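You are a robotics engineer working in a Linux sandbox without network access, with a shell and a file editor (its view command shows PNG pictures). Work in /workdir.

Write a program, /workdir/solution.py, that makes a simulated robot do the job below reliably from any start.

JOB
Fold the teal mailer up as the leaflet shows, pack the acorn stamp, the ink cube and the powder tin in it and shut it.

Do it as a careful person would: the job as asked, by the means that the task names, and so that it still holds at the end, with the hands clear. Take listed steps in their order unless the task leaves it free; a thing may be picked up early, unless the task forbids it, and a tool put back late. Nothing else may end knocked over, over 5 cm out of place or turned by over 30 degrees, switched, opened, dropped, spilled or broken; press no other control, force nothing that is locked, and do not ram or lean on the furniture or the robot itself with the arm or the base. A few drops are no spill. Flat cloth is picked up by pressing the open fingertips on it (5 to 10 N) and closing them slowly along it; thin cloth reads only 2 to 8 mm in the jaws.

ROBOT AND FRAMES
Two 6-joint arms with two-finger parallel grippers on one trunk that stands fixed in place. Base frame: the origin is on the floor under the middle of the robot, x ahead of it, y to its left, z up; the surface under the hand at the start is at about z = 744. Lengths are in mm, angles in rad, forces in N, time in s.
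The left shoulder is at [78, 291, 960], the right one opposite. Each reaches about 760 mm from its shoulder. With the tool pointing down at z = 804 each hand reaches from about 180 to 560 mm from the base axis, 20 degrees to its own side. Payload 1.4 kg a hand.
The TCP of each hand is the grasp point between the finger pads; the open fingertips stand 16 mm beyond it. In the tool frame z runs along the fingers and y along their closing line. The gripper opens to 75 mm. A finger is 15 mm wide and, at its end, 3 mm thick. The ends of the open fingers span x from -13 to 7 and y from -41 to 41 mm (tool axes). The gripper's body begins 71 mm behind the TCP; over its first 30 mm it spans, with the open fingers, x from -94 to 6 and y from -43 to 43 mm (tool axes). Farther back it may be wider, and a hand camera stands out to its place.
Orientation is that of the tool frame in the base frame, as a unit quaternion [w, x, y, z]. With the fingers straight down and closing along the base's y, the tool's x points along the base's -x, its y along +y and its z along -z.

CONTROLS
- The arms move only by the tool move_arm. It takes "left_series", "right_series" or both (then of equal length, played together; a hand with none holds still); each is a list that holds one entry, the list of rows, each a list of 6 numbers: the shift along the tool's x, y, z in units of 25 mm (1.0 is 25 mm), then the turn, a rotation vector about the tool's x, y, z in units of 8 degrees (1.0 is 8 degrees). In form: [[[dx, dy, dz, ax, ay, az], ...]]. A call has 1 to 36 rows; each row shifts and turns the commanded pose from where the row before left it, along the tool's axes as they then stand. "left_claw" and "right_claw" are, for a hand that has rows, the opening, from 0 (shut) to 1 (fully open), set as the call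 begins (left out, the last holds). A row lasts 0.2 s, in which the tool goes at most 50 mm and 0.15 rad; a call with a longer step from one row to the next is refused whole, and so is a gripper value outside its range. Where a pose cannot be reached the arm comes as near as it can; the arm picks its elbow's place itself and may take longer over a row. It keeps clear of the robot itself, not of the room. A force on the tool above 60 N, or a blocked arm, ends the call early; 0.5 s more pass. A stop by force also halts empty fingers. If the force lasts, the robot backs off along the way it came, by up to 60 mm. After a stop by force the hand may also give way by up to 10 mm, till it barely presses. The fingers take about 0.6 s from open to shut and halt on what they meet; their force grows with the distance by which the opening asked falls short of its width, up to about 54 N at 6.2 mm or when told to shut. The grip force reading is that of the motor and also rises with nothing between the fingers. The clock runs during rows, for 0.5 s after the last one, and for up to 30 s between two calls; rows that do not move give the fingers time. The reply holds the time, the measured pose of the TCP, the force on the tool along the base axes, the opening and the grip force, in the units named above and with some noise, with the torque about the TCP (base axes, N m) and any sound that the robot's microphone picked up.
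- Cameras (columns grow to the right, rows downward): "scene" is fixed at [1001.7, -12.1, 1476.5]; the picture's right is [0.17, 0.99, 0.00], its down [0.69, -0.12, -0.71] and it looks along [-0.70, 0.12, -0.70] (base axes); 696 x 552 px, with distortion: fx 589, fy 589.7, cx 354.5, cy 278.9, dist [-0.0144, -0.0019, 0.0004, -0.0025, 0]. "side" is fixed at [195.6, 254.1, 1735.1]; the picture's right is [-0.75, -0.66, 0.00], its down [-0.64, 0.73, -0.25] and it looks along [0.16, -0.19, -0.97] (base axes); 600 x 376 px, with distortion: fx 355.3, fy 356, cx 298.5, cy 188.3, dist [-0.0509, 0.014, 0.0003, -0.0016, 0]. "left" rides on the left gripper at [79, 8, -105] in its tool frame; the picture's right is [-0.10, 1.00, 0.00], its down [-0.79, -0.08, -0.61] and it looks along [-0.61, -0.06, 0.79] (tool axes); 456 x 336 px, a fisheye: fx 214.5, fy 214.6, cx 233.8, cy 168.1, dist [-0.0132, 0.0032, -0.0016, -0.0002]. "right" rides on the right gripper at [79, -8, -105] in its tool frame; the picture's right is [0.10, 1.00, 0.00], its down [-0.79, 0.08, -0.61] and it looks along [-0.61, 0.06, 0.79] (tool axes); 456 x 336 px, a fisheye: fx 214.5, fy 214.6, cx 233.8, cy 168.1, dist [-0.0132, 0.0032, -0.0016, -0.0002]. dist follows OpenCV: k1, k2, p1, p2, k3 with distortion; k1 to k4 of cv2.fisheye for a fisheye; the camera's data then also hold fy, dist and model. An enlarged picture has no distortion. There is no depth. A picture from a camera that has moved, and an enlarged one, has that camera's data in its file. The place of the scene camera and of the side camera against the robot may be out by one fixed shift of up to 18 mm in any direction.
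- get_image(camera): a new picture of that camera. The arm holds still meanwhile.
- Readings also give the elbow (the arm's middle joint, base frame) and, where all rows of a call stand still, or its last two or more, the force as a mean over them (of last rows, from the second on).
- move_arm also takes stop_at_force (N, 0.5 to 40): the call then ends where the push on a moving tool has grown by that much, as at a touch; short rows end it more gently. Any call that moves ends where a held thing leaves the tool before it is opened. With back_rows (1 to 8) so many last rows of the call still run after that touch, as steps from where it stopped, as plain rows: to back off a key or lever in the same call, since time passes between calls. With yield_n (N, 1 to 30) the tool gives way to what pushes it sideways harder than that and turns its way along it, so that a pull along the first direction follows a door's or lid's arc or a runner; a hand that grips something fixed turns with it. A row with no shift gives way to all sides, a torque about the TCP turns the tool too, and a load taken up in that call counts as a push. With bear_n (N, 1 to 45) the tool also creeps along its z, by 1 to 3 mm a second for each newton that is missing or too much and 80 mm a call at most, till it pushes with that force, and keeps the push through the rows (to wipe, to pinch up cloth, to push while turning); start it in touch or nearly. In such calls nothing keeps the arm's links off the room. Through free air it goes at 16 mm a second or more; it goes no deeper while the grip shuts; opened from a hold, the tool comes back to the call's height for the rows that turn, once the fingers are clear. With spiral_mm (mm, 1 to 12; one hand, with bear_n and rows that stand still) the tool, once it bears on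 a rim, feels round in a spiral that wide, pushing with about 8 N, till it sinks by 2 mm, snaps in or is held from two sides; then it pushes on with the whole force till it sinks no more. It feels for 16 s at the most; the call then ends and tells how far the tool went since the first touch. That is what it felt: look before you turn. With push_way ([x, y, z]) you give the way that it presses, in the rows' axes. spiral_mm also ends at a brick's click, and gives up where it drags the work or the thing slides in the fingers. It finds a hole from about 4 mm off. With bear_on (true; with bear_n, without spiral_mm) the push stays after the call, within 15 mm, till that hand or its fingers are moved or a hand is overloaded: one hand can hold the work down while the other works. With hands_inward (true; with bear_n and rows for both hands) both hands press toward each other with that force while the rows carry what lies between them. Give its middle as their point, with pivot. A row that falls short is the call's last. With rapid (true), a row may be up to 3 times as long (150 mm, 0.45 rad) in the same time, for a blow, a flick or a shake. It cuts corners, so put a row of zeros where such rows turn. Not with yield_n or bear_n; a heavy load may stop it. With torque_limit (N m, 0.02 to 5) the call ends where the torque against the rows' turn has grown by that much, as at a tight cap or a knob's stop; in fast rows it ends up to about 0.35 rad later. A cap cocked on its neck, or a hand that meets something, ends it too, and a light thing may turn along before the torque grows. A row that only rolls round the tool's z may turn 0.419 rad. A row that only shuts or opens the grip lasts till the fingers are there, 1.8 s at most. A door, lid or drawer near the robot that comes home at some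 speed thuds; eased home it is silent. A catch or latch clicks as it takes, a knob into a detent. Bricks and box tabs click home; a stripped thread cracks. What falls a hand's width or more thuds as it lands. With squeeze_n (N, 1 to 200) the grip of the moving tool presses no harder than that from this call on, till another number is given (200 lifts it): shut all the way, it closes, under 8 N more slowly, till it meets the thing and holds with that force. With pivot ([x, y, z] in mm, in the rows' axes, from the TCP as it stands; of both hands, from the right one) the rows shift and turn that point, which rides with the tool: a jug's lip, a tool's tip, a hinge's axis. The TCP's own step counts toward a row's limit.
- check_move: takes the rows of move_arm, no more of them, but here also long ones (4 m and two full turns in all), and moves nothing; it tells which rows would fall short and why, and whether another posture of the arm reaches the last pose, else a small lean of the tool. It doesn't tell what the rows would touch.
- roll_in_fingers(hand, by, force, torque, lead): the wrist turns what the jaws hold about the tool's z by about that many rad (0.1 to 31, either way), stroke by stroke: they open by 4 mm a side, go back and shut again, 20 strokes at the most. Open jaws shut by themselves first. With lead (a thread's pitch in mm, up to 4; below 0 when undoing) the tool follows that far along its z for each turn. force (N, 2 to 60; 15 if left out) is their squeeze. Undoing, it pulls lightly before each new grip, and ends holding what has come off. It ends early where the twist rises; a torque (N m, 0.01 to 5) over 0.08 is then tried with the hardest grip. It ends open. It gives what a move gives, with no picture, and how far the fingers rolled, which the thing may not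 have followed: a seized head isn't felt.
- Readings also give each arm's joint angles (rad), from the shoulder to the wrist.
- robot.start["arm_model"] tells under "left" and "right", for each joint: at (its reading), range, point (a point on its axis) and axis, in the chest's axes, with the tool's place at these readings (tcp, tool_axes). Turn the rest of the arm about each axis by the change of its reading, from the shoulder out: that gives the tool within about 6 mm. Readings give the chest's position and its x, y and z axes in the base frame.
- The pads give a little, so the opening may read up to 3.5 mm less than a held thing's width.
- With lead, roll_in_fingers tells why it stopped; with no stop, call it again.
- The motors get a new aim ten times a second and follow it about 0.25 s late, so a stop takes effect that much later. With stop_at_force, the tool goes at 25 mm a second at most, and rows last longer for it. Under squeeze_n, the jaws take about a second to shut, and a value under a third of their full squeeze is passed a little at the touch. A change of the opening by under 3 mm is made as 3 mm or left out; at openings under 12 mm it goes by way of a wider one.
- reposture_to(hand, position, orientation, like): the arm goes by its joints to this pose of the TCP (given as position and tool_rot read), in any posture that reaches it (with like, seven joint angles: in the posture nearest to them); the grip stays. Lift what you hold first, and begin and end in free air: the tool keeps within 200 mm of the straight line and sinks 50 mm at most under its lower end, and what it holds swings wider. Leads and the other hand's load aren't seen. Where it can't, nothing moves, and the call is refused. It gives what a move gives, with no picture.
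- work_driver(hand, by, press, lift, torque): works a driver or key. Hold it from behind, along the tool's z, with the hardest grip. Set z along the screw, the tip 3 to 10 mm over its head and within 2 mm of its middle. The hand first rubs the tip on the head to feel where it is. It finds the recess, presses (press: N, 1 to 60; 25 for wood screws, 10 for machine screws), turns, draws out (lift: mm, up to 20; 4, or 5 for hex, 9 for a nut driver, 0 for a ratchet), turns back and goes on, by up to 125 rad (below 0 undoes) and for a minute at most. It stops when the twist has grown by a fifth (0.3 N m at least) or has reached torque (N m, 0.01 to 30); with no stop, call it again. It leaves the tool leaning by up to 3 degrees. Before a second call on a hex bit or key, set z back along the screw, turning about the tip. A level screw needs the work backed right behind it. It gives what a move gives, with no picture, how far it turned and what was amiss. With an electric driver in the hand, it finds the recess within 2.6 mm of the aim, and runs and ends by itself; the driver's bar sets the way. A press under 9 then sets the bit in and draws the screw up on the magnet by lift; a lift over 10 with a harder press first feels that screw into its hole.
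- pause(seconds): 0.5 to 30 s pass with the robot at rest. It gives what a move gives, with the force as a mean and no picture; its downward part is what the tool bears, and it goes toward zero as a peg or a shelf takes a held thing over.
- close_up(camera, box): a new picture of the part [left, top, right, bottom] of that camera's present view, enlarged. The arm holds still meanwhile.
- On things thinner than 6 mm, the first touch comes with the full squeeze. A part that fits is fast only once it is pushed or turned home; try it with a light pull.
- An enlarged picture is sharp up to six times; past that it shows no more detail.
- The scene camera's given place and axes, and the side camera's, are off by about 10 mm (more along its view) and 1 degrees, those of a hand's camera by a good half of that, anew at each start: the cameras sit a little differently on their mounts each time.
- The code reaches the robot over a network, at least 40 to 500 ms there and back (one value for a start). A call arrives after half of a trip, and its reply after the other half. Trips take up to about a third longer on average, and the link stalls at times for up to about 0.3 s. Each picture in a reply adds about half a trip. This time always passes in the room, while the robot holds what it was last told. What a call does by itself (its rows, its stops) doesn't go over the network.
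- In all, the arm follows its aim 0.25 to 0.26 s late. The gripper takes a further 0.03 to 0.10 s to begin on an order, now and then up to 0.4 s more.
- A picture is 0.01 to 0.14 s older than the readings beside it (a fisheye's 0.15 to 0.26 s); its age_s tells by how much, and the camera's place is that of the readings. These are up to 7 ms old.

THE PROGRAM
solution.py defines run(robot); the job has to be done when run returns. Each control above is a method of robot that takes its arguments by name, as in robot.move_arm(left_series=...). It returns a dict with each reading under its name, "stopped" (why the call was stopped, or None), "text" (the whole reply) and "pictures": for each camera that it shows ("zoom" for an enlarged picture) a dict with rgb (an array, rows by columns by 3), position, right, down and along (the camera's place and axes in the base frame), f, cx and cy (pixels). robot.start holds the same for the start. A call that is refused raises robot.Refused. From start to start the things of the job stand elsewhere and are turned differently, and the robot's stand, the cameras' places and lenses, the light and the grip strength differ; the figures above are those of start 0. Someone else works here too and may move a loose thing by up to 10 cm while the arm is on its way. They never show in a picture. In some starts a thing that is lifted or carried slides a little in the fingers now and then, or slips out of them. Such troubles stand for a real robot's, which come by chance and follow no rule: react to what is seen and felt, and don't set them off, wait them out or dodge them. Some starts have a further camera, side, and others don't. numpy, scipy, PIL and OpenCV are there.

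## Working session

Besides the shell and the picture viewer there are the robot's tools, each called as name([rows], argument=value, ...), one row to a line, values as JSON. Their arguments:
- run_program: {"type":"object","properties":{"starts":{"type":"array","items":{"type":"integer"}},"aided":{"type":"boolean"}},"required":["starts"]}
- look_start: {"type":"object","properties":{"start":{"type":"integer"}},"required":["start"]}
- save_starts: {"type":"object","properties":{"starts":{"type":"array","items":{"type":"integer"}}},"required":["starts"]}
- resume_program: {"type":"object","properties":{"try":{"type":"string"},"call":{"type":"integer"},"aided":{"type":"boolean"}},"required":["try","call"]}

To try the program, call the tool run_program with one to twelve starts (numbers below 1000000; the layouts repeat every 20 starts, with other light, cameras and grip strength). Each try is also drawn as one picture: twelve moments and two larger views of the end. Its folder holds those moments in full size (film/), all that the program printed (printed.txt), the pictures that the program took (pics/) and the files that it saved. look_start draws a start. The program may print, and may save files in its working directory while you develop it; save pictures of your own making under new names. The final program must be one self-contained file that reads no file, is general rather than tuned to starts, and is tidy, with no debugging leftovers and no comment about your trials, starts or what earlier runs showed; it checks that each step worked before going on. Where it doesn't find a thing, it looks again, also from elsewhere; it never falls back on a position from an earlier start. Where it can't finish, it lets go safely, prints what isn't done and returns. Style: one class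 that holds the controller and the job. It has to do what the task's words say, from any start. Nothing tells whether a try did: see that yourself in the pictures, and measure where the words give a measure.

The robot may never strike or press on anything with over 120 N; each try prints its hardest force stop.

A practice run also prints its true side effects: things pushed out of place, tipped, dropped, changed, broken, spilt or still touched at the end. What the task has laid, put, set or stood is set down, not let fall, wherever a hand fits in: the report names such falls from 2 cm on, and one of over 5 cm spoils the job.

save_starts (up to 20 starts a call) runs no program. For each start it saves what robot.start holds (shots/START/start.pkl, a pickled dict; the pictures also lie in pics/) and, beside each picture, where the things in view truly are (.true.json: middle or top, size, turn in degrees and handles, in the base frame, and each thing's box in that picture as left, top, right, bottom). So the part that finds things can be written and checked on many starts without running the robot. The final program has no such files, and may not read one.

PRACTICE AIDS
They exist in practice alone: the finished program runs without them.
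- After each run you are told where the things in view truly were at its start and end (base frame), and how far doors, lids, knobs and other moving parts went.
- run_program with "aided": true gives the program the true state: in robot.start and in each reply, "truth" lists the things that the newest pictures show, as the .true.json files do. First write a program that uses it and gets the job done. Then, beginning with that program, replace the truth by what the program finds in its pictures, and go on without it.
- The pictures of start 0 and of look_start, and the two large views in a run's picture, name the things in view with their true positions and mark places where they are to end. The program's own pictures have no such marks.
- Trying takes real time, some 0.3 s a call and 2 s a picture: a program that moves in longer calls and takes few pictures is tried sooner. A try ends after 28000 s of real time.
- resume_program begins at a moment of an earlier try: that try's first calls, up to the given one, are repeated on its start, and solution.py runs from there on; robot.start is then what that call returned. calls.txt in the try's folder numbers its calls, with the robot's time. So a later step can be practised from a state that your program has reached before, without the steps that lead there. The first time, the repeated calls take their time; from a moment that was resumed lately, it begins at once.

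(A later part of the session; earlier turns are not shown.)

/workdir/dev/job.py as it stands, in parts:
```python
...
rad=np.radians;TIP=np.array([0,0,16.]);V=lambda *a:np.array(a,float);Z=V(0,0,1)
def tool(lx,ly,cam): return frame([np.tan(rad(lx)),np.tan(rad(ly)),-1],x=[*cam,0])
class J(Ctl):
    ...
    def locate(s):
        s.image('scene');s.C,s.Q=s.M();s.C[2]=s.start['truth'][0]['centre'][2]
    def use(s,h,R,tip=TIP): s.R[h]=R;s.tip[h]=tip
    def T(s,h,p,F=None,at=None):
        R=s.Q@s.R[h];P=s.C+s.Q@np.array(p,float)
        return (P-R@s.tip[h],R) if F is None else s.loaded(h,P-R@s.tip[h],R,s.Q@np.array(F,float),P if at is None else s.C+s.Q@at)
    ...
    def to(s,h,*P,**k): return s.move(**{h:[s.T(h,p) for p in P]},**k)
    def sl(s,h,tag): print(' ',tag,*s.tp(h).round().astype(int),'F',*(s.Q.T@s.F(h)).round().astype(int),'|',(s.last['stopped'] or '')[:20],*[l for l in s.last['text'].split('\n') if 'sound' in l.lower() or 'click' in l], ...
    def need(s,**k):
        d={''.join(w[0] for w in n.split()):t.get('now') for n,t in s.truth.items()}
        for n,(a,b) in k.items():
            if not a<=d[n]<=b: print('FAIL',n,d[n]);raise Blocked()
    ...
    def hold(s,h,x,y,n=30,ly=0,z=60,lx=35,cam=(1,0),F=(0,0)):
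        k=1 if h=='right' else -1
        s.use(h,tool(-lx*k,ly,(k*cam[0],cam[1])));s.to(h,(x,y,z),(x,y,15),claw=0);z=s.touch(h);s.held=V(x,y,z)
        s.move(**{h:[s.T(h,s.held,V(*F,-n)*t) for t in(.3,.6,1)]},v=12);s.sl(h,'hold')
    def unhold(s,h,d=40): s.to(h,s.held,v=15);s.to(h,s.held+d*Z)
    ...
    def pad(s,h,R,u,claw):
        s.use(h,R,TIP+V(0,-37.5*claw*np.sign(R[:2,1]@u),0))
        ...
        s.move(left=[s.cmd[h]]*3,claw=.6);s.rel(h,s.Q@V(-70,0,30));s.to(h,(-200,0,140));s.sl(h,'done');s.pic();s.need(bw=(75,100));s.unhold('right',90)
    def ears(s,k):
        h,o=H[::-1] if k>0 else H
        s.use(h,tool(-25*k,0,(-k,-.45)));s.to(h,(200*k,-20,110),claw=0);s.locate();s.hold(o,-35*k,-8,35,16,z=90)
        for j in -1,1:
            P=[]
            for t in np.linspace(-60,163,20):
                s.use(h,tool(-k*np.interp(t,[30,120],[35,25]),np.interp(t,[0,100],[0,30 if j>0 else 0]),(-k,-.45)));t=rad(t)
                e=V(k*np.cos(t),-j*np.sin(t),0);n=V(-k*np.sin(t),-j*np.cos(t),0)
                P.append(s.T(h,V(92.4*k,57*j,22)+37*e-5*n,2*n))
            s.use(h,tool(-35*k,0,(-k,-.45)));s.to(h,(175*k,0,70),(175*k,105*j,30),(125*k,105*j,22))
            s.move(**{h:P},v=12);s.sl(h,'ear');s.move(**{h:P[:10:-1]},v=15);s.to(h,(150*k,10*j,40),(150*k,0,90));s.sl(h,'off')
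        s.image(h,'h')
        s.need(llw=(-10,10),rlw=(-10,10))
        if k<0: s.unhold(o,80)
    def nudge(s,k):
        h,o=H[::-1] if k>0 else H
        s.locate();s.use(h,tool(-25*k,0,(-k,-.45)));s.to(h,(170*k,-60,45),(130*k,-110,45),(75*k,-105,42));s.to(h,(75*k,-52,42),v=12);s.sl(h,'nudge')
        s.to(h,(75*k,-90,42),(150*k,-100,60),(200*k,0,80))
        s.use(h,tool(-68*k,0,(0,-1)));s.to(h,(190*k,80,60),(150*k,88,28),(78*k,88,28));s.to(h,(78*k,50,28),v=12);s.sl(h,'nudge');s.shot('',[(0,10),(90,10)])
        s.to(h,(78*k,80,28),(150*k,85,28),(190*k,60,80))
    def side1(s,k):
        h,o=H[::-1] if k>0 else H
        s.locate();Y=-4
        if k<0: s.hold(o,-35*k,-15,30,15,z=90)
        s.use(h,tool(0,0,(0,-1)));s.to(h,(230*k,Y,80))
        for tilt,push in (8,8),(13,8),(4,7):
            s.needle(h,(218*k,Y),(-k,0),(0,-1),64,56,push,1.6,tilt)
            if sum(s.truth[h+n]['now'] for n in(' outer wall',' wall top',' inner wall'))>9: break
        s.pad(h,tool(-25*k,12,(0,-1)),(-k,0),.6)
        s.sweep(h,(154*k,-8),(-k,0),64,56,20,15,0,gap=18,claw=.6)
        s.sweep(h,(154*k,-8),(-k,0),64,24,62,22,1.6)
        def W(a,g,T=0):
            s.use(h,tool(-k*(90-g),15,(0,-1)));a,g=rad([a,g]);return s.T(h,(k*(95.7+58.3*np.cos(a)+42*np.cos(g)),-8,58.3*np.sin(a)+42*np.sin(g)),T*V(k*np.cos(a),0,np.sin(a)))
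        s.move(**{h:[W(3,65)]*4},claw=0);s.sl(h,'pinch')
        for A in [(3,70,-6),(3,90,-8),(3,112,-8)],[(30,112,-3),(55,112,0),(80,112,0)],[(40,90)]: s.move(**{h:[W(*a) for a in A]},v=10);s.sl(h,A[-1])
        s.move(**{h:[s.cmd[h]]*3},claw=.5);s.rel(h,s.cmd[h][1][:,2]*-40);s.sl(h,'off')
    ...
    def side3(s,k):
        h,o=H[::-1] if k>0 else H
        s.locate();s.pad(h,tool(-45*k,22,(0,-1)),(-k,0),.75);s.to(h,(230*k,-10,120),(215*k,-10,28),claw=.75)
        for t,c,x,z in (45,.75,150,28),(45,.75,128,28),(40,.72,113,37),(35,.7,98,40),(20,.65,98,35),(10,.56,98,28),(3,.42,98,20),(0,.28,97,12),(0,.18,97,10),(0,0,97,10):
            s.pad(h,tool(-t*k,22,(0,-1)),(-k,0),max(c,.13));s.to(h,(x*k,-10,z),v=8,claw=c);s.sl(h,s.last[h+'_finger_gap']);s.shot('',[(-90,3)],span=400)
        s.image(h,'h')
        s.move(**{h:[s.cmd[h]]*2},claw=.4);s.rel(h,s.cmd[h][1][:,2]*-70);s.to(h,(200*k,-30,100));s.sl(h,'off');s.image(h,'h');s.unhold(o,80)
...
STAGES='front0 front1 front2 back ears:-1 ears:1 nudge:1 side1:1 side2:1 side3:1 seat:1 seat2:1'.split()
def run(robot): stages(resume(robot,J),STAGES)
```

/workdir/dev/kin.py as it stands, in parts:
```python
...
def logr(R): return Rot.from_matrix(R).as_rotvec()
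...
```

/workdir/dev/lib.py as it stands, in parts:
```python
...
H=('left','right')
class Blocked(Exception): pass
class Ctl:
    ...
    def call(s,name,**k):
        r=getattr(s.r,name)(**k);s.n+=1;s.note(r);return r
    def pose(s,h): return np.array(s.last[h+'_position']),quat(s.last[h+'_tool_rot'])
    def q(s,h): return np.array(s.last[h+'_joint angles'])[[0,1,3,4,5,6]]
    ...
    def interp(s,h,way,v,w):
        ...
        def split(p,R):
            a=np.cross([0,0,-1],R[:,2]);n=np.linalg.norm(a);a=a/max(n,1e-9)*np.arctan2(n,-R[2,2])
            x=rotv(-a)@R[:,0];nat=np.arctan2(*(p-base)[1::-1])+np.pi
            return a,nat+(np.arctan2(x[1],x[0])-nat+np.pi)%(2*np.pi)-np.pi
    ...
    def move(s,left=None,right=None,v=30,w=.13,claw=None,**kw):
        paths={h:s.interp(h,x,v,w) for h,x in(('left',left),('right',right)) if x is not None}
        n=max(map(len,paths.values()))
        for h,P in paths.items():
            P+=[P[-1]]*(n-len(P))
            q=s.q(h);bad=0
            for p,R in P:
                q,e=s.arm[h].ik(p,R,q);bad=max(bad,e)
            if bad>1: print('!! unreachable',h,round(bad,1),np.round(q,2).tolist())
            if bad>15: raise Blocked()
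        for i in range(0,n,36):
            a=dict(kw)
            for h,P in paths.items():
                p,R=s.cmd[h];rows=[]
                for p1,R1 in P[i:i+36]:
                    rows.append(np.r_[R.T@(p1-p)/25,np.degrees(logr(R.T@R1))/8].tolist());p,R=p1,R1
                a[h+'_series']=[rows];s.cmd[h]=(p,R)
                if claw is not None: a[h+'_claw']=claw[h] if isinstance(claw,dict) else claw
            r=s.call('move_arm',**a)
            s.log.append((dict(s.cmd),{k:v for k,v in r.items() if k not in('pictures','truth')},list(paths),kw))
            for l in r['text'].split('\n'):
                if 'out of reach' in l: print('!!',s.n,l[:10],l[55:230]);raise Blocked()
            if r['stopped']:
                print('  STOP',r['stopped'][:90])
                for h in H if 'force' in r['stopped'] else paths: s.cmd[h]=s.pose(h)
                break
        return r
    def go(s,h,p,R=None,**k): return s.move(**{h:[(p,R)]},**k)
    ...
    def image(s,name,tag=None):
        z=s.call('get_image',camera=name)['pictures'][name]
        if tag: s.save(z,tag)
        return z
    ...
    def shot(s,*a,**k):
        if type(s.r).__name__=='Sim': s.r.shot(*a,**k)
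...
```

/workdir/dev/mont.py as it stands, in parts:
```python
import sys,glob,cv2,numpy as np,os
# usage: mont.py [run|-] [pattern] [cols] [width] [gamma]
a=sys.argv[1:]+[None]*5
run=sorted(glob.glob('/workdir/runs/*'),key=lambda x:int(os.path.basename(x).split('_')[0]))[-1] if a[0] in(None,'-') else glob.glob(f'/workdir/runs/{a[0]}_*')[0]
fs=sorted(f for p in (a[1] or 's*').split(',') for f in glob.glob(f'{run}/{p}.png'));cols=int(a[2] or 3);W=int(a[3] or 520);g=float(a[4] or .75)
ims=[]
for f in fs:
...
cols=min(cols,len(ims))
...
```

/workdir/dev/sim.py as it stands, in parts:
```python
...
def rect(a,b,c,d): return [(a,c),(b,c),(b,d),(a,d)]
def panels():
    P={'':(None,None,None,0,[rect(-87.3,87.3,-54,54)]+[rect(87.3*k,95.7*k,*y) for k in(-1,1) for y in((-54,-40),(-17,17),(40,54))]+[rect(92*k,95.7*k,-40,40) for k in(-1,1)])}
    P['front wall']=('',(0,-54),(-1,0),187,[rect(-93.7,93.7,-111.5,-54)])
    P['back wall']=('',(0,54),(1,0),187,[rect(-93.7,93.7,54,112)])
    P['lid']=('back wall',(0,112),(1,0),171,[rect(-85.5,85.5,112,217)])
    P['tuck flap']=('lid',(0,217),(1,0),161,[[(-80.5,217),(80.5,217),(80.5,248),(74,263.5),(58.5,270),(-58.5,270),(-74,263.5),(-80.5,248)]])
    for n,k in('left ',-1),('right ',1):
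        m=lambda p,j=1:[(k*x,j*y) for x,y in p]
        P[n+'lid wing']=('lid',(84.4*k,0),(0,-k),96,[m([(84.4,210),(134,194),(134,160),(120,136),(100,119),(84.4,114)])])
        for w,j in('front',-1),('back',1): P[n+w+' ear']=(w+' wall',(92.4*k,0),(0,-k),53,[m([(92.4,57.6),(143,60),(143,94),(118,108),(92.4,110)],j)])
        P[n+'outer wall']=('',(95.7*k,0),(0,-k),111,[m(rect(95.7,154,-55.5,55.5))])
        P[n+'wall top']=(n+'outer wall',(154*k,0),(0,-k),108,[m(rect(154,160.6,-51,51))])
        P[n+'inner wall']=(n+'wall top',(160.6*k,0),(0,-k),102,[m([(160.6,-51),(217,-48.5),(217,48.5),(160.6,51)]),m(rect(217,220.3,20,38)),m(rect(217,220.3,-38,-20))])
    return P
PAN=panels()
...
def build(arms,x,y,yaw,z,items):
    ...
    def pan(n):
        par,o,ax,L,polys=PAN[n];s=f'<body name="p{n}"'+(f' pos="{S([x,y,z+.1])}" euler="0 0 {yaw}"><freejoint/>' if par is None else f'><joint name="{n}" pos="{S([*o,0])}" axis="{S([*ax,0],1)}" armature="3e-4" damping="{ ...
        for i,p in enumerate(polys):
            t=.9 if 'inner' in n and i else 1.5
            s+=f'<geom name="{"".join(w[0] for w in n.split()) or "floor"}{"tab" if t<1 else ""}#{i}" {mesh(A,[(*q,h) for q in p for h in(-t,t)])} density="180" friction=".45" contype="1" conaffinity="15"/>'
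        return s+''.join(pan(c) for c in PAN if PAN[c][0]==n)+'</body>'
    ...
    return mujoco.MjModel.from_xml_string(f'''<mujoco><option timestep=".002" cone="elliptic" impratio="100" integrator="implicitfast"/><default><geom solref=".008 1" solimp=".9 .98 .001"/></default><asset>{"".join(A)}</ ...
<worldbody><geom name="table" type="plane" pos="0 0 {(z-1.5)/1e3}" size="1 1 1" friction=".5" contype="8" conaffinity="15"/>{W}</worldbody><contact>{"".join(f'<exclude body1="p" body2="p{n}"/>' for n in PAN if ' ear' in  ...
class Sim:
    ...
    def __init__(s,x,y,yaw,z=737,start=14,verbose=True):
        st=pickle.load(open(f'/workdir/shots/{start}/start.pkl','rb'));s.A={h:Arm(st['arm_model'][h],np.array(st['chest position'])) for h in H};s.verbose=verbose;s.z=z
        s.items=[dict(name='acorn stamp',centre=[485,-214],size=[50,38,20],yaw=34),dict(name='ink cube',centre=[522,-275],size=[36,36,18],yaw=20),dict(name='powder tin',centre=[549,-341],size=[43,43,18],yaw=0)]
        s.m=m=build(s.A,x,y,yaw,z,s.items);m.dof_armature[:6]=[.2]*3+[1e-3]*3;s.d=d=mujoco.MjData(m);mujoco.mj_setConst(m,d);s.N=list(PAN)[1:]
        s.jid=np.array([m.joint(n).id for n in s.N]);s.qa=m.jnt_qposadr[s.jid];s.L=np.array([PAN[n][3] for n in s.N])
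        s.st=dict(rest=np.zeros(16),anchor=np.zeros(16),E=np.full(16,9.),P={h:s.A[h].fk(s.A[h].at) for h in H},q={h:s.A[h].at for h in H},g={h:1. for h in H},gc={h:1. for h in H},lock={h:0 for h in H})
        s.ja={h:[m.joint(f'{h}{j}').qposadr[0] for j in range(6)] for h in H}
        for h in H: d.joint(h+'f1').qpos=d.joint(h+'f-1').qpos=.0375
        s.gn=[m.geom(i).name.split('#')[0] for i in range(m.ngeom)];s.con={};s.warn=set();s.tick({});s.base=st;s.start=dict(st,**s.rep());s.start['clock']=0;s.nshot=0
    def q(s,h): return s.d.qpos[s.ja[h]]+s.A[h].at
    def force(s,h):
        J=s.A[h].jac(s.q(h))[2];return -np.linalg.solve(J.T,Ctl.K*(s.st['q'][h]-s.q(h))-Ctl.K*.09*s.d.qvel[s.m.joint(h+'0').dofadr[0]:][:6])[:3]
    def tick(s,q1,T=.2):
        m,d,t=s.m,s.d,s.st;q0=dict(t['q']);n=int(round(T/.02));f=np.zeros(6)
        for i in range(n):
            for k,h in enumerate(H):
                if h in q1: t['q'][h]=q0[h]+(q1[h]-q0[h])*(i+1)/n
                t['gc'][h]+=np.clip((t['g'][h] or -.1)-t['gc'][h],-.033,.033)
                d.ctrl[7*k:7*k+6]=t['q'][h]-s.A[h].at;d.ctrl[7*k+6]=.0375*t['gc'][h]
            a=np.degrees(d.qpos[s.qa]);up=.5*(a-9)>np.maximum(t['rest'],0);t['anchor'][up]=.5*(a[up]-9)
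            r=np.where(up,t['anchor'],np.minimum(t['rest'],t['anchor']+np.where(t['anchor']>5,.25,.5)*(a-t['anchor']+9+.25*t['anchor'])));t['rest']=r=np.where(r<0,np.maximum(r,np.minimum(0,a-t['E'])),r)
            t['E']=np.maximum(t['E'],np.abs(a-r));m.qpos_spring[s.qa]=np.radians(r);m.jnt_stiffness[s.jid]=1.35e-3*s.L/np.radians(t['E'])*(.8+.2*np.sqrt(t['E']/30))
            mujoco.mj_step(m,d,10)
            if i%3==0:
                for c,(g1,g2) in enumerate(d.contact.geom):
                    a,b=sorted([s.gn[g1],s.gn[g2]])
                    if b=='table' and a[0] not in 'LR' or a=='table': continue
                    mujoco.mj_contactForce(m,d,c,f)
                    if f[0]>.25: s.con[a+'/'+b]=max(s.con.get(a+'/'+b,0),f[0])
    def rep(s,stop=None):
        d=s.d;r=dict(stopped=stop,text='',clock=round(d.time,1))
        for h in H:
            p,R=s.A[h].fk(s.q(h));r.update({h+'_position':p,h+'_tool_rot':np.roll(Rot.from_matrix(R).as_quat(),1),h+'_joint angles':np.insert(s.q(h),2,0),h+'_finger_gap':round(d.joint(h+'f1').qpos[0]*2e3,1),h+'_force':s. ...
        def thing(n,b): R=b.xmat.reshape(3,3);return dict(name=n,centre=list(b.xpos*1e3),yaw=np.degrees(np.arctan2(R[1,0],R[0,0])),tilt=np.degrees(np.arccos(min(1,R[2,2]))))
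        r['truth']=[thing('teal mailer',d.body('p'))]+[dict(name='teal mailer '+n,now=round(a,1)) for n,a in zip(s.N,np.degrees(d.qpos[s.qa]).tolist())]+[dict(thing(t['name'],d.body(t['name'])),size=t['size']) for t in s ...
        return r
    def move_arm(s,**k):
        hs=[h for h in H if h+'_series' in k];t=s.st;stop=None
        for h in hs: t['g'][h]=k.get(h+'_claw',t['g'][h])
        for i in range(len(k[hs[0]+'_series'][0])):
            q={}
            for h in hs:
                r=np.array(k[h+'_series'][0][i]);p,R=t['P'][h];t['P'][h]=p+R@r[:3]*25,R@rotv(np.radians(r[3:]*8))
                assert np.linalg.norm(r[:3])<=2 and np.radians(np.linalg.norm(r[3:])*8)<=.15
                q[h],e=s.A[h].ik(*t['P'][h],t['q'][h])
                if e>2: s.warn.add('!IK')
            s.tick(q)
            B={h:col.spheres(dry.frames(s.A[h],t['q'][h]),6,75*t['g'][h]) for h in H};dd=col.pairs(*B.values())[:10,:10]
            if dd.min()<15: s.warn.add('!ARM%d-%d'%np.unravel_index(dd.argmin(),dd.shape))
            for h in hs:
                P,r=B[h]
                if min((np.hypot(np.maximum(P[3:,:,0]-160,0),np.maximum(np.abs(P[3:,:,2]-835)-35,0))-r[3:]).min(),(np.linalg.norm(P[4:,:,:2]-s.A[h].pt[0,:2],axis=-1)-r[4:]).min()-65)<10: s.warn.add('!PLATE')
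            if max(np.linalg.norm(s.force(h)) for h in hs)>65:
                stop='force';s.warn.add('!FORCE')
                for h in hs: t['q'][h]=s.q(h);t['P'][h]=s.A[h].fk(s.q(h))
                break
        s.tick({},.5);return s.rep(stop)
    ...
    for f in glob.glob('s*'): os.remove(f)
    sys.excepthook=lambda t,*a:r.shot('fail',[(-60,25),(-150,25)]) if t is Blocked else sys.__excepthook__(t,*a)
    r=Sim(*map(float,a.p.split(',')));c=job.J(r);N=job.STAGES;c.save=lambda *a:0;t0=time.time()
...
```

```bash
cd /workdir && cp dev/job.py dev/job_old3.py && python - <<'E'
s=open('dev/sim.py').read()
s=s.replace("[m([(92.4,57.6),(143,60),(143,94),(118,108),(92.4,110)],j)]","[m([(94.2,57.7),(143,60),(143,94),(118,108),(94.2,110)],j)]")
s=s.replace("""<contact>{"".join(f'<exclude body1="p" body2="p{n}"/>' for n in PAN if ' ear' in n)}</contact>""","")
s=s.replace("t=.9 if 'inner' in n and i else 1.5","t=1.4 if 'inner' in n and i else 1.5").replace('"tab" if t<1 ','"tab" if t<1.5 ').replace("220.3","220.1").replace("rect(92*k,95.7*k,-40,40)","rect(91.5*k,95.7*k,-40,40)")
s=s.replace("            mujoco.mj_step(m,d,10)\n","""            for h in H:
                ii=[s.N.index(h+n) for n in(' outer wall',' wall top',' inner wall')]
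                if not t['lock'][h] and a[ii[1]]>79 and a[ii].sum()>268 and a[ii[0]]<93: t['lock'][h]=1;s.snd='heard: click, click'
                if t['lock'][h]: m.qpos_spring[s.qa[ii]]=np.radians([90,82,98]);m.jnt_stiffness[s.jid[ii]]=5
            mujoco.mj_step(m,d,10)
""")
s=s.replace("r=dict(stopped=stop,text='',","r=dict(stopped=stop,text=s.__dict__.pop('snd',''),")
s=s.replace("        for i in range(len(k[hs[0]+'_series'][0])):","""        if 'squeeze_n' in k:
            for h in hs: s.m.actuator_forcerange[7*H.index(h)+6,0]=-2*min(50,k['squeeze_n'])
        for i in range(len(k[hs[0]+'_series'][0])):""")
s=s.replace("for h in hs: t['q'][h]=s.q(h);","for h in H: t['q'][h]=s.q(h);")
open('dev/sim.py','w').write(s)

s=open('dev/lib.py').read()
a=s.index("        for i in range(0,n,36):");b=s.index("    def go(")
s=s[:a]+'''        i=0
        while i<n:
            a=dict(kw);kept={h:s.cmd[h] for h in H if h not in paths}
            for h,P in paths.items():
                p,R=s.cmd[h];rows=[]
                for p1,R1 in P[i:i+36]:
                    rows.append(np.r_[R.T@(p1-p)/25,np.degrees(logr(R.T@R1))/8].tolist());p,R=p1,R1
                a[h+'_series']=[rows];s.cmd[h]=(p,R)
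                if claw is not None: a[h+'_claw']=claw[h] if isinstance(claw,dict) else claw
            r=s.call('move_arm',**a)
            s.log.append((dict(s.cmd),{k:v for k,v in r.items() if k not in('pictures','truth')},list(paths),kw))
            for l in r['text'].split('\\n'):
                if 'out of reach' in l: print('!!',s.n,l[:10],l[55:230]);raise Blocked()
                if l.startswith('heard'): print('  ',l);s.heard=l
            if r['stopped']:
                print('  STOP',r['stopped'][:60])
                for h in H: s.cmd[h]=s.pose(h)
                if 'held thing' not in r['stopped']: raise Blocked()
                s.move(**{h:[c] for h,c in kept.items()},v=12)
                i+=int(r['stopped'].split()[3])-1
                return s.move(**{h:P[i:] for h,P in paths.items()},v=v,w=w,claw=claw,**kw)
            i+=36
        return r
'''+s[b:]
open('dev/lib.py','w').write(s)

s=open('dev/job.py').read()
s=s.replace(""",'|',(s.last['stopped'] or '')[:20],*[l for l in s.last['text'].split('\\n') if 'sound' in l.lower() or 'click' in l],end""",",'|',end")
a=s.index("    def ears(");b=s.index("    def side1(")
s=s[:a]+'''    def ears(s,k):
        h,o=H[::-1] if k>0 else H
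        s.use(h,tool(-25*k,0,(k,0)));s.to(h,(200*k,-20,110),claw=0);s.locate();s.hold(o,-35*k,-8,35,16,z=90)
        for j in -1,1:
            def P(t,d=5,z=22):
                r=rad(np.clip(t,-35,0));s.use(h,tool(-k*36,np.interp(t,[60,130],[0,18 if j>0 else 0]),(k*np.cos(r),-j*np.sin(r))));t=rad(t)
                e=V(k*np.cos(t),-j*np.sin(t),0);n=V(-k*np.sin(t),-j*np.cos(t),0)
                return s.T(h,V(92.4*k,55*j,z)+37*e-d*n,2*n)
            p=P(-40,22);s.to(h,(185*k,40*j,70),(165*k,110*j,30),(135*k,112*j,22))
            s.move(**{h:[p]+[P(t) for t in np.linspace(-40,166,20)]},v=12);s.sl(h,'ear');s.shot();s.move(**{h:[P(t) for t in(140,110,80,55)]},v=15);s.to(h,(150*k,10*j,40),(150*k,0,90));s.sl(h,'off')
        s.image(h,'h')
        s.need(llw=(-10,10),rlw=(-10,10),**{h[0]+'fe':(75,100),h[0]+'be':(75,100)})
        if k<0: s.unhold(o,80)
    def nudge(s,k):
        h,o=H[::-1] if k>0 else H
        s.locate();s.use(h,tool(-36*k,0,(k,0)));s.to(h,(170*k,-60,45),(130*k,-90,45),(75*k,-90,42));s.to(h,(75*k,-52,42),v=12);s.sl(h,'nudge')
        s.to(h,(75*k,-80,42),(150*k,-80,60),(200*k,0,80))
        s.use(h,tool(-68*k,0,(0,-1)));s.to(h,(190*k,80,60),(150*k,88,28),(78*k,88,28));s.to(h,(78*k,50,28),v=12);s.sl(h,'nudge')
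        s.to(h,(78*k,80,28),(150*k,85,28),(190*k,60,80))
'''+s[b:]
a=s.index("        for t,c,x,z in (45,.75,150,28)");b=s.index("def run(")
s=s[:a]+'''        for t,c,x,z in (45,.75,150,28),(45,.75,128,28),(40,.72,113,37),(35,.7,98,40),(20,.65,98,35),(10,.56,98,30),(3,.42,98,28),(0,.28,97,28):
            s.pad(h,tool(-t*k,15,(0,-1)),(-k,0),c);s.to(h,(x*k,-5,z),v=8,claw=c);s.sl(h,s.last[h+'_finger_gap'])
        s.use(h,s.R[h]);s.heard='';s.move(**{h:[s.T(h,(92.4*k,-5,30))]*6},claw=0,squeeze_n=10);s.sl(h,'sq')
        s.to(h,(92.4*k,-5,0),v=5);s.sl(h,'slide');s.to(h,(92.4*k,-5,12),claw=.35,squeeze_n=200)
        s.to(h,(92.4*k,-15,80),(200*k,-15,100));s.sl(h,'off')
        if 'click' not in s.heard: raise Blocked()
    def wing(s,k):
        h,o=H[::-1] if k>0 else H
        s.locate()
        def P(g,t,d=5,r=36,c=.4,f=3):
            s.pad(h,tool(-k*36,0,(k,0)),(0,1),c);t,g=rad([t,g]);u=V(0,np.cos(g),np.sin(g));m=V(0,-np.sin(g),np.cos(g));x=V(k,0,0)
            e=x*np.cos(t)+m*np.sin(t);n=m*np.cos(t)-x*np.sin(t)
            return s.T(h,V(84.4*k,54,58)+60*u+r*e-d*n,f*n)
        s.move(**{h:[P(50,0,28,100),P(50,0,28)]},claw=.4);s.sl(h,'behind')
        for A in [P(60,0,15),P(75,0,10),P(90,0)],[P(90,30),P(90,60)],[P(90,90)],[P(90,120,c=.4)],[P(90,140)]: s.move(**{h:A},v=12);s.sl(h,'w');s.shot('',[(-90,85)])
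        s.move(**{h:[P(90,165,c=.1,f=0)]*4},claw=0);s.sl(h,'sq');s.shot()
        s.move(**{h:[P(90,150,f=0)]*2+[P(90,120,f=0),P(88,90,f=0),P(85,60,15,f=0)]},claw=.5,v=10);s.sl(h,'out');s.to(h,(200*k,0,120))
        s.unhold(o,80)
STAGES='front0 front1 front2 back ears:-1 ears:1 nudge:1 side1:1 side2:1 side3:1 wing:1 side1:-1 side2:-1 side3:-1 wing:-1'.split()
'''+s[b:]
open('dev/job.py','w').write(s)
E
dev/s -t nudge:1 | tail -n +14
```

```text
== front2
  135 -21 -35 32 F 1 -8 9 | fw=124
  (145, 15) -21 -29 26 F 3 -6 10 | fw=138 {floor/lfe:1 floor/rfe:1 lfe/low:1 rfe/row:1}
  (160, 25) -21 -22 16 F 4 -3 19 | fw=159 lfe=-21 rfe=-21 {floor/lfe:40 floor/rfe:40 lfe/low:11 rfe/row:11}
  (168, 35) -21 -20 7 F 6 0 20 | fw=174 lfe=-46 rfe=-46
  (169, 37) -21 -20 6 F 6 0 20 | fw=176 lfe=-50 rfe=-50
  done -25 -69 100 F -1 2 -2 | fw=91 lfe=-23 rfe=-23
== back
  80 -102 87 130 F -3 5 2 | bw=73 l=7 llw=2 {Lpad+/llw:0 Lpad-/llw:3}
  pinch -101 66 126 F -2 3 1 | bw=79 l=3 llw=-2 X=374 Y=124 yaw=-82 {Lpad-/llw:48 Lpad+/llw:39}
  (130, 115, 0, 7) -96 -15 111 F -8 -3 16 | bw=122 l=-7
  (145, 108, 3, 9) -96 -24 97 F 0 4 13 | bw=145 l=-38 lbe=-3 rbe=-3 X=372 {floor/lbe:9 floor/rbe:9 lbe/low:4 rbe/row:4}
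  (158, 98, 12, 9) -96 -20 87 F 2 2 16 | bw=158 l=-62 lbe=-21 rbe=-21 {floor/lbe:41 floor/rbe:41 Lfin+/llw:22 Lfin-/llw:22}
  (166, 90, 22, 9) -97 -14 75 F 9 1 14 | fw=89 bw=170 l=-82 llw=-4 lbe=-41 rbe=-41
  (100, 78) -101 51 124 F -1 -1 0 | bw=95 l=-19 lbe=-18 rbe=-18
  done -199 -1 140 F 1 3 0 | bw=84 l=-35 llw=1
== ears:-1
  hold 33 -6 5 F -3 3 29 | rwt=0 {Rpad-/floor:23 Rpad+/floor:5}
  ear -63 -44 20 F -4 4 0 | fw=81 bw=82 lfe=168 {Lpad+/lfe:3 Rfin+/fw:2 Lpad-/lfe:4 !PLATE}
  off -149 0 89 F 1 0 -2 | lfe=85
!! unreachable left 81.3 [-0.13, 0.64, 1.92, 0.57, 0.94, -2.06]
```

```bash
cd /workdir && python - <<'E'
s=open('dev/sim.py').read()
s=s.replace("            t['E']=np.maximum","            r[np.array(['ear' in n for n in s.N])&(a<-36)&(t['anchor']==0)]=-45;t['E'][r==-45]=37\n            t['E']=np.maximum")
open('dev/sim.py','w').write(s)
s=open('dev/job.py').read()
s=s.replace("r=rad(np.clip(t,-35,0));s.use(h,tool(-k*36,np.interp(t,[60,130],[0,18 if j>0 else 0]),(k*np.cos(r),-j*np.sin(r))));t=rad(t)","s.use(h,tool(-k*36,np.interp(t,[60,130],[0,18 if j>0 else 0]),(k,0)));t=rad(t)")
s=s.replace("V(92.4*k,55*j,z)+37*e-d*n,2*n)","V(92.4*k,55*j,z)+(37*e if t>0 else 50*e-V(13*k,0,0))-d*n,2*n)")
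s=s.replace("p=P(-40,22);s.to(h,(185*k,40*j,70),(165*k,110*j,30),(135*k,112*j,22))","p=P(-40,25);s.to(h,(185*k,40*j,70),(165*k,110*j,30),(135*k,112*j,22))")
open('dev/job.py','w').write(s)
E
dev/s -f front2 -t nudge:1 | tail -n +15
```

```text
  (100, 78) -103 49 125 F -3 -2 2 | bw=96 l=-20 lbe=-48 rbe=-48 X=369
  done -199 -1 140 F 1 3 0 | bw=85 l=-36 llw=1
== ears:-1
  hold 34 -6 5 F -3 3 29 | rwt=0 X=371 {Rpad-/floor:23 Rpad+/floor:5}
  ear -63 -44 20 F -4 4 0 | fw=81 lfe=168 {Lpad+/lfe:4 Rfin+/fw:2 Lpad-/lfe:5}
  off -149 0 89 F 2 0 -2 | lfe=85
  ear -56 51 28 F -2 -1 1 | fw=83 bw=79 llw=-14 X=383 Y=117 yaw=-90 {Lfin+/llw:14 Lfin-/lfe:2}
  off -149 1 89 F 1 1 -2 | fw=81 l=-38 lfe=75
FAIL llw -14.2
```

```bash
cd /workdir && python - <<'E'
s=open('dev/job.py').read()
s=s.replace("s.use(h,tool(-k*36,np.interp(t,[60,130],[0,18 if j>0 else 0]),(k,0)));t=rad(t)","r=rad(np.interp(t,[0,140],[135,0]))*(j>0);s.use(h,tool(-k*36,np.interp(t,[40,130],[0,18 if j>0 else 0]),(k*np.cos(r),-np.sin(r))));t=rad(t)")
s=s.replace("        for j in -1,1:\n            def P(t,d=5","        for j in 1,-1:\n            def P(t,d=5")
s=s.replace("s.use(h,tool(-25*k,0,(k,0)));s.to(h,(200*k,-20,110),claw=0)","s.use(h,tool(-25*k,0,(-k,-1)));s.to(h,(200*k,-20,110),claw=0)")
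open('dev/job.py','w').write(s)
E
dev/s -f ears:-1 -t nudge:1
```

```text
== ears:-1
  hold 33 -6 5 F -3 3 28 | rwt=0 X=371 Y=126 {Rpad-/floor:23 Rpad+/floor:5}
  ear -59 50 26 F -4 -3 4 | fw=88 bw=87 l=-40 llw=50 lbe=142 X=381 Y=116 yaw=-88 {Lpad+/lbe:9 Lpad-/lbe:9 Lbody/llw:17 lbe/low:9 Lfin-/llw:9 Lfin+/llw:3 floor/lbe:2}
  off -149 1 89 F 1 1 -1 | lbe=72
  ear -58 -52 21 F -2 3 -1 | fw=92 bw=85 lfe=-32 {Lpad+/lfe:4 Lpad-/lfe:3 Rfin+/fw:2 Lfin+/lfe:4 Lpad+/fw:6 Lfin+/fw:4}
  off -149 0 89 F 2 0 -2 | lfe=-46
FAIL llw 50.6
```

```bash
cd /workdir && python - <<'E'
s=open('dev/job.py').read()
s=s.replace("r=rad(np.interp(t,[0,140],[135,0]))*(j>0);s.use(h,tool(-k*36,np.interp(t,[40,130],[0,18 if j>0 else 0])","r=rad(np.interp(t,[70,120],[145,0]))*(j>0);s.use(h,tool(-k*36,np.interp(t,[0,70,120,160],[0,26,26,18])*(j>0)")
open('dev/job.py','w').write(s)
E
dev/s -f ears:-1 -t nudge:1;python dev/mont.py 0 's*' 4 380 1
```

```text
== ears:-1
  hold 33 -6 5 F -3 3 28 | rwt=0 X=371 Y=126 {Rpad-/floor:23 Rpad+/floor:5}
  ear -94 64 26 F -18 -12 24 | fw=88 bw=80 lbe=122 rbe=-57 Y=121 {Lpad+/lbe:14 Lpad-/lbe:24 lbe/low:3 floor/lbe:5 Lpad-/bw:19}
  off -150 1 89 F 2 2 -2 | bw=83 l=-38 lbe=65 rbe=-44
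  ear -64 -43 20 F -4 5 0 | fw=79 lfe=168 {Lpad+/lfe:3 Rfin+/fw:1 Lpad-/lfe:5 Lfin-/fw:0}
  off -149 0 89 F 2 0 -2 | lfe=84
FAIL lbe 64.7
/workdir/runs/0_sim 4
```

```bash
cd /workdir && python - <<'E'
s=open('dev/job.py').read()
a=s.index("        for j in 1,-1:\n            def P(t,d=5");b=s.index("        s.image(h,'h')\n        s.need(llw")
s=s[:a]+'''        def P(j,t,d=5,z=24):
            t=rad(t);e=V(k*np.cos(t),-j*np.sin(t),0);n=V(-k*np.sin(t),-j*np.cos(t),0)
            return s.T(h,V(92.4*k,55*j,z)+(37*e if t>0 else 50*e-V(13*k,0,0))-d*n,2*n)
        s.use(h,tool(-68*k,0,(0,-1)));s.to(h,(190*k,90,60),(160*k,115,24))
        s.move(**{h:[P(1,-40,30)]+[P(1,t,7) for t in np.linspace(-40,65,9)]},v=12);s.sl(h,'ear');s.to(h,(135*k,70,24),(175*k,70,60),(175*k,60,80));s.sl(h,'off')
        for j,a in (1,0),(-1,-40):
            s.use(h,tool(-36*k,18*(j>0),(k,0)));s.to(h,(175*k,60*j,70),(165*k,(75-a)*j,26))
            s.move(**{h:[P(j,a,20)]+[P(j,t) for t in np.linspace(a,166,20)]},v=12);s.sl(h,'ear');s.shot();s.move(**{h:[P(j,t) for t in(140,110,80,55)]},v=15);s.to(h,(150*k,10*j,40),(160*k,0,70));s.sl(h,'off')
'''+s[b:]
s=s.replace("s.use(h,tool(-25*k,0,(-k,-1)));s.to(h,(200*k,-20,110),claw=0)","s.use(h,tool(-25*k,0,(0,-1)));s.to(h,(200*k,-20,110),claw=0)")
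open('dev/job.py','w').write(s)
E
dev/s -f ears:-1 -t nudge:1
```

```text
== ears:-1
  hold 34 -6 5 F -3 3 29 | rwt=0 X=371 {Rpad-/floor:23 Rpad+/floor:5}
  ear -114 28 25 F -4 4 -2 | bw=93 lbe=63 {Lfin-/lbe:1 Lpad-/lbe:2 Lpad+/lbe:2}
  off -174 61 80 F 0 3 -1 | bw=86 lbe=23
  ear -62 48 26 F -5 -3 3 | fw=88 bw=79 lbe=162 {Lpad-/lbe:3}
  off -160 1 69 F 2 1 -2 | lbe=82
  ear -63 -44 22 F -4 4 0 | fw=81 l=-38 lfe=167 {Lpad+/lfe:4 Rfin+/fw:2 Lpad-/lfe:5}
  off -159 0 69 F 2 0 -2 | lfe=85
 X=369 Y=122
== ears:1
  hold -36 -8 5 F 3 3 27 | rfe=-46 {Lpad+/floor:39 Lpad-/floor:9}
  ear 115 27 24 F 2 5 -1 | bw=93 rbe=59 {Rpad+/rbe:2 Rpad-/rbe:2}
  off 174 61 79 F 0 3 -1 | bw=86 rbe=22
  ear 63 48 26 F 4 -3 2 | bw=76 rbe=161 {Rpad+/rbe:3}
  off 159 1 70 F -2 1 -1 | rbe=81
  ear 64 -44 21 F 3 4 1 | fw=83 rfe=164 {Rpad-/rfe:3 Lfin-/fw:2 Rpad+/rfe:4}
  off 160 0 69 F -1 0 -1 | rfe=83
== nudge:1
  nudge 74 -56 43 F 0 -4 2 | fw=94 {Rpad-/fw:2 Lfin-/fw:1}
  nudge 79 60 29 F 1 7 0 | fw=92 bw=95 {Rpad+/bw:3 Rpad-/bw:2 lbe/low:1 rbe/row:1}
 fw=92 bw=84 l=-39 lfe=84 lbe=81 rfe=83 rbe=81 X=369 Y=122 Z=737 yaw=-81
clock 203.7 real 8
```

```bash
cd /workdir && sed -i 's/s.hold(o,-35\*k,-8,35,16,z=90)/s.hold(o,-25*k,0,35,8,z=90)/; s/s.hold(o,-35\*k,-15,30,15,z=90)/s.hold(o,-25*k,0,35,8,z=90)/' dev/job.py && dev/s -f ears:-1 | sed -n '/== side3:1/,$p';python dev/mont.py 0 's00[5-9]*,s01*' 3 400 1
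```

```text
Traceback (most recent call last):
  File "/workdir/dev/mont.py", line 12, in <module>
    while len(ims)%cols: ims.append(0*ims[0])
          ~~~~~~~~^~~~~
ZeroDivisionError: integer modulo by zero
```

```bash
cd /workdir && dev/s -f ears:-1 | tail -8
```

```text
  hold 25 0 5 F -1 1 33 | rwt=0 {Rpad+/floor:10 Rpad-/floor:23}
  ear -114 27 25 F -4 4 -2 | bw=93 lbe=59 {Lpad-/lbe:2 Lpad+/lbe:2}
  off -174 61 80 F 0 3 -1 | bw=86 lbe=22
  ear -63 47 25 F -5 -3 4 | fw=88 bw=79 lbe=163 {Lpad-/lbe:3}
  off -160 1 69 F 2 1 -2 | lbe=83
  ear -62 -56 22 F -4 0 3 | fw=104 l=-38 lfe=8 {Lpad+/lfe:27 Lpad-/lfe:8 lfe/low:26 Lfin+/lfe:39 Lfin+/fw:5}
  off -159 0 70 F 2 0 -2 | fw=90 lfe=12 {Lpad-/fw:7 Rfin+/fw:2}
FAIL lfe 12.3
```

```bash
cd /workdir && cp dev/job.py /tmp/j.py && sed -i "s/s.move(\*\*{h:\[P(j,a,20)\]+\[P(j,t) for t in np.linspace(a,166,20)\]},v=12);s.sl(h,'ear')/s.sl(h,'at');[(s.move(**{h:[p]},v=12),s.sl(h,'e')) for p in [P(j,a,20)]+[P(j,t) for t in np.linspace(a,166,20)]]/" dev/job.py && dev/s -f ears:-1 -t ears:-1 | tail -24 | head -14; cp /tmp/j.py dev/job.py
```

```text
  e -76 31 26 F -6 -1 3 | lbe=137
  e -72 34 26 F -5 -2 3 | bw=87 lbe=144
  e -68 38 26 F -5 -2 3 | bw=83 lbe=151
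  e -65 43 26 F -5 -2 2 | bw=79 lbe=157
  e -63 47 25 F -5 -3 4 | lbe=163
  off -160 1 69 F 2 1 -2 | l=-38 lbe=83 {Lpad+/lbe:0}
  e -109 -97 23 F -4 -1 3 | {Lpad+/lfe:1}
  e -118 -87 23 F 3 -4 2 | lfe=-31
  e -122 -78 24 F 4 -4 1 | lfe=-21
  e -124 -70 25 F 4 -4 2 | fw=91 lfe=-13
  e -126 -62 25 F 4 -4 1 | fw=95 lfe=-7
  e -127 -56 25 F 4 -4 1 | fw=97 lfe=-1 {Lpad-/lfe:1}
  e -127 -52 25 F 3 -4 0 | lfe=4
  e -127 -48 24 F -1 -5 0 | fw=101 lfe=7 rfe=-46
```

```bash
cd /workdir && python - <<'E'
s=open('dev/job.py').read()
s=s.replace("def P(j,t,d=5,z=24):\n            t=rad(t)","def P(j,t,d=4,z=14):\n            if d!=7 and d!=30: s.use(h,tool(-36*k,np.interp(t,[50,120],[0,18][::j]),(k,0)))\n            t=rad(t)")
s=s.replace("s.use(h,tool(-68*k,0,(0,-1)));s.to(h,(190*k,90,60),(160*k,115,24))","s.use(h,tool(-60*k,0,(0,-1)));s.to(h,(190*k,90,60),(160*k,115,20))")
s=s.replace("np.linspace(-40,65,9)","np.linspace(-40,85,10)")
s=s.replace("s.use(h,tool(-36*k,18*(j>0),(k,0)));s.to(h,(175*k,60*j,70),(165*k,(75-a)*j,26))","s.use(h,tool(-36*k,18*(j<0),(k,0)));s.to(h,(175*k,60*j,70),(165*k,(75-a)*j,20))").replace("for j,a in (1,0),(-1,-40)","for j,a in (1,15),(-1,-40)")
open('dev/job.py','w').write(s)
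E
dev/s -f ears:-1 | awk '/== side1|== side2/{p=1} /== side3|== wing/{p=0} !p'
```

```text
== ears:-1
  hold 25 0 5 F -1 1 33 | rwt=0 {Rpad+/floor:10 Rpad-/floor:23}
  ear -102 23 16 F -5 4 -1 | bw=88 lbe=79 {Lfin-/lbe:1 Lpad-/lbe:2 Lpad+/lbe:2}
  off -174 61 80 F 0 3 -1 | fw=88 bw=83 lbe=32
  ear -63 47 14 F -5 -4 4 | bw=81 lbe=168 {Lpad-/lbe:4}
  off -159 1 70 F 2 1 -2 | lbe=86
!! unreachable left 13.5 [-0.24, -0.17, 3.05, -0.03, 0.94, -1.67]
!! unreachable left 27.3 [0.22, 0.32, 2.52, 0.07, 0.97, -1.1]
```

```bash
cd /workdir && python - <<'E'
s=open('dev/job.py').read()
s=s.replace("[0,18][::j]","[0,18] if j>0 else [10,0]").replace("18*(j<0),(k,0)));s.to(h,(175*k,60*j,70),(165*k,(75-a)*j,20))","0,(k,0)));s.to(h,(165*k,60*j,70),(152*k,(70-a)*j,25))")
open('dev/job.py','w').write(s)
E
dev/s -f ears:-1 | awk '/== side1|== side2/{p=1} /== side3|== wing/{p=0} !p'
```

```text
== ears:-1
  hold 25 0 5 F -1 1 33 | rwt=0 {Rpad+/floor:10 Rpad-/floor:23}
  ear -102 23 16 F -5 4 -1 | bw=88 lbe=79 {Lfin-/lbe:1 Lpad-/lbe:2 Lpad+/lbe:2}
  off -174 61 80 F 0 3 -1 | fw=88 bw=83 lbe=32
  ear -63 47 14 F -5 -4 4 | bw=81 lbe=168 {Lpad-/lbe:4}
  off -159 1 70 F 2 1 -2 | lbe=86
  STOP force
```

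```bash
cd /workdir && sed -i "s/sys.excepthook=lambda t,\*a:r.shot('fail',\[(-60,25),(-150,25)\]) if/sys.excepthook=lambda t,*a:(c.sl('left','L'),c.sl('right','R'),r.shot('fail',[(-60,25),(-150,25)])) if/" dev/sim.py; dev/s -f ears:-1 | tail -3;python dev/mont.py 0 's*fail' 2 500 1
```

```text
  off -159 1 70 F 2 1 -2 | lbe=86
  STOP force
  L -118 -34 14 F -1 -1 3 | fw=96 lfe=68 {Lpad+/lfe:51 Lfin+/lfe:1 Lpad-/lfe:3 lfe/low:40 !FORCE}
/workdir/runs/0_sim 2
```

View /workdir/v/a.png

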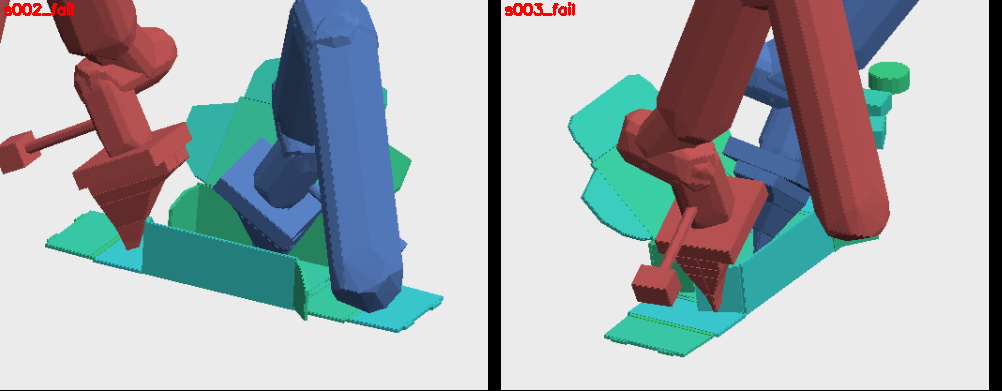

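```bash
cd /workdir && cp dev/job.py /tmp/j.py && sed -i "s/s.move(\*\*{h:\[P(j,a,20)\]+\[P(j,t) for t in np.linspace(a,166,20)\]},v=12);s.sl(h,'ear')/s.sl(h,'at');[(s.move(**{h:[p]},v=12),s.sl(h,'e'),print(s.r.prev) if j<0 else 0) for p in [P(j,a,20)]+[P(j,t) for t in np.linspace(a,166,20)]]/" dev/job.py && dev/s -f ears:-1 -t ears:-1 | sed -E "s/np.float64//g; s/\.[0-9]+//g; s/'Rpad.\/floor': \([0-9]+\),?//g" | tail -n +27 | head -28; cp /tmp/j.py dev/job.py
```

```text
  e -118 -84 14 F 3 -4 3 | lfe=-31 {Lfin+/lfe:1}
{  'Lfin+/lfe': (0)}
  e -123 -77 15 F 4 -4 2 | lfe=-23 {Lpad+/lfe:0}
{  'Lfin+/lfe': (1), 'Lpad+/lfe': (0
  e -126 -70 15 F 4 -4 2 | lfe=-14
{  'Lfin+/lfe': (0), 'Lpad+/lfe': (0
  e -127 -62 16 F 4 -4 3 | lfe=-5 {Lpad-/lfe:1}
{  'Lpad+/lfe': (1), 'Lfin+/lfe': (0
  e -127 -55 16 F 3 -4 3 | lfe=5
{  'Lpad+/lfe': (1), 'Lpad-/lfe': (2
  e -127 -47 16 F 2 -3 2 | fw=92 lfe=16
{  'Lpad-/lfe': (2)}
  e -125 -41 16 F -1 -3 1 | lfe=28
{  'Lpad-/lfe': (1)}
  e -122 -36 15 F -2 -3 2 | lfe=39
{  'Lpad-/lfe': (1)}
  e -119 -32 15 F -3 -3 2 | lfe=49 rfe=-46
{  'Lpad-/lfe': (2)}
  e -115 -28 14 F -4 -4 2 | fw=94 lfe=59 {Lpad+/lfe:1}
{  'Lpad-/lfe': (2), 'Lpad+/lfe': (1
  e -112 -26 13 F -7 -4 4 | fw=96 lfe=67 {Lpad+/lfe:6 lfe/low:4}
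{  'Lpad+/lfe': (6), 'Lpad-/lfe': (1
  e -113 -28 13 F -17 -7 19 | {lfe/low:18 Lpad+/lfe:19}
{  'lfe/low': (17), 'Lpad+/lfe': (19
{  'lfe/low': (27), 'Lpad+/lfe': (30
  e -115 -31 13 F -32 -9 40 | {Lfin+/lfe:0}
{  'lfe/low': (33), 'Lpad+/lfe': (38
  e -116 -32 13 F -36 -8 47 | {Lfin-/lfe:0}
```

```bash
cd /workdir && python - <<'E'
s=open('dev/job.py').read()
s=s.replace("def P(j,t,d=4,z=14):\n","def P(j,t,d=4):\n            z=np.interp(t,[-10,105,166],[12,30,24])+2*(d>6)\n")
open('dev/job.py','w').write(s)
E
dev/s -f ears:-1 | awk '/== side1|== side2/{p=1} /== side3|== wing/{p=0} !p'
```

```text
== ears:-1
  hold 25 0 5 F -1 1 33 | rwt=0 {Rpad+/floor:10 Rpad-/floor:23}
  ear -105 23 25 F -4 4 -3 | lbe=76 {Lfin-/lbe:1 Lpad-/lbe:2 Lpad+/lbe:2}
  off -174 61 80 F 0 3 -1 | fw=88 bw=80 lbe=31
  ear -62 48 26 F -5 -3 4 | lbe=167 {Lpad-/lbe:3}
  off -159 1 70 F 2 1 -2 | lbe=85
  ear -61 -45 23 F -4 4 0 | fw=83 l=-38 lfe=166 {Lfin+/lfe:1 Lpad+/lfe:3 Lpad-/lfe:4}
  off -160 0 69 F 2 1 -2 | fw=79 lfe=84
== ears:1
  hold -25 0 5 F 3 2 29 | rfe=-46 {Lpad+/floor:28 Lpad-/floor:13}
  ear 105 23 25 F 3 4 -2 | bw=83 rbe=76 {Rfin+/rbe:1 Rpad+/rbe:2 Rpad-/rbe:2}
  off 174 61 79 F 0 3 -1 | bw=79 rbe=31
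  ear 63 48 26 F 4 -4 3 | fw=81 bw=74 rbe=162 {Rpad+/rbe:3}
  off 159 1 70 F -2 2 -1 | rbe=82
  ear 63 -45 22 F 2 4 1 | fw=83 rfe=165 {Rpad-/rfe:3 Rfin-/rfe:2 Rpad+/rfe:5}
  off 160 0 69 F -1 0 -1 | fw=80 rfe=84
== nudge:1
  nudge 74 -55 43 F 0 -4 2 | fw=95 {Rpad-/fw:1}
  nudge 79 59 29 F 1 7 0 | fw=92 bw=95 lbe=83 {Rpad+/bw:3 Rpad-/bw:2 lbe/low:1 rbe/row:1}
 bw=84
== side3:1
  56.2 150 -6 29 F 2 -2 2 | row=53 rwt=65 riw=24 {Rpad+/riw:1}
  56.2 129 -6 29 F 3 -1 2 | row=69 rwt=68 {rfe/row:0 rbe/row:0}
  54.0 114 -4 37 F 2 0 0 | riw=26
  52.7 105 -4 38 F 6 -1 3 | rfe=88 rbe=86 row=78 {Rpad-/row:4}
  48.8 101 -4 37 F 4 -2 3 | rbe=88 row=85 rwt=78 riw=30
  42.0 99 -4 33 F 4 -2 4 | row=87 rwt=88 riw=36 {rbe/riw:2 rbe/rwt:1}
  31.6 98 -4 33 F 4 -2 6 | rwt=93 riw=46 {rbe/rwt:6}
  21.5 98 -4 33 F 4 -2 6 | rfe=90 rbe=90 row=89 riw=62 {rfe/riw:1 Rfin-/row:2}
  sq 89 -3 32 F 0 0 2 | riw=69 {floor/riwtab:1}
  slide 87 -2 22 F 3 -4 28 | rwt=95 riw=67 {rbe/row:1}
  off 200 -15 100 F -3 2 0 | rfe=84 rbe=82 row=41 rwt=58 riw=44 {floor/riwtab:13 Rpad-/row:39 Rfin-/row:12 Rpad+/riw:53 rfe/riw:3}
```

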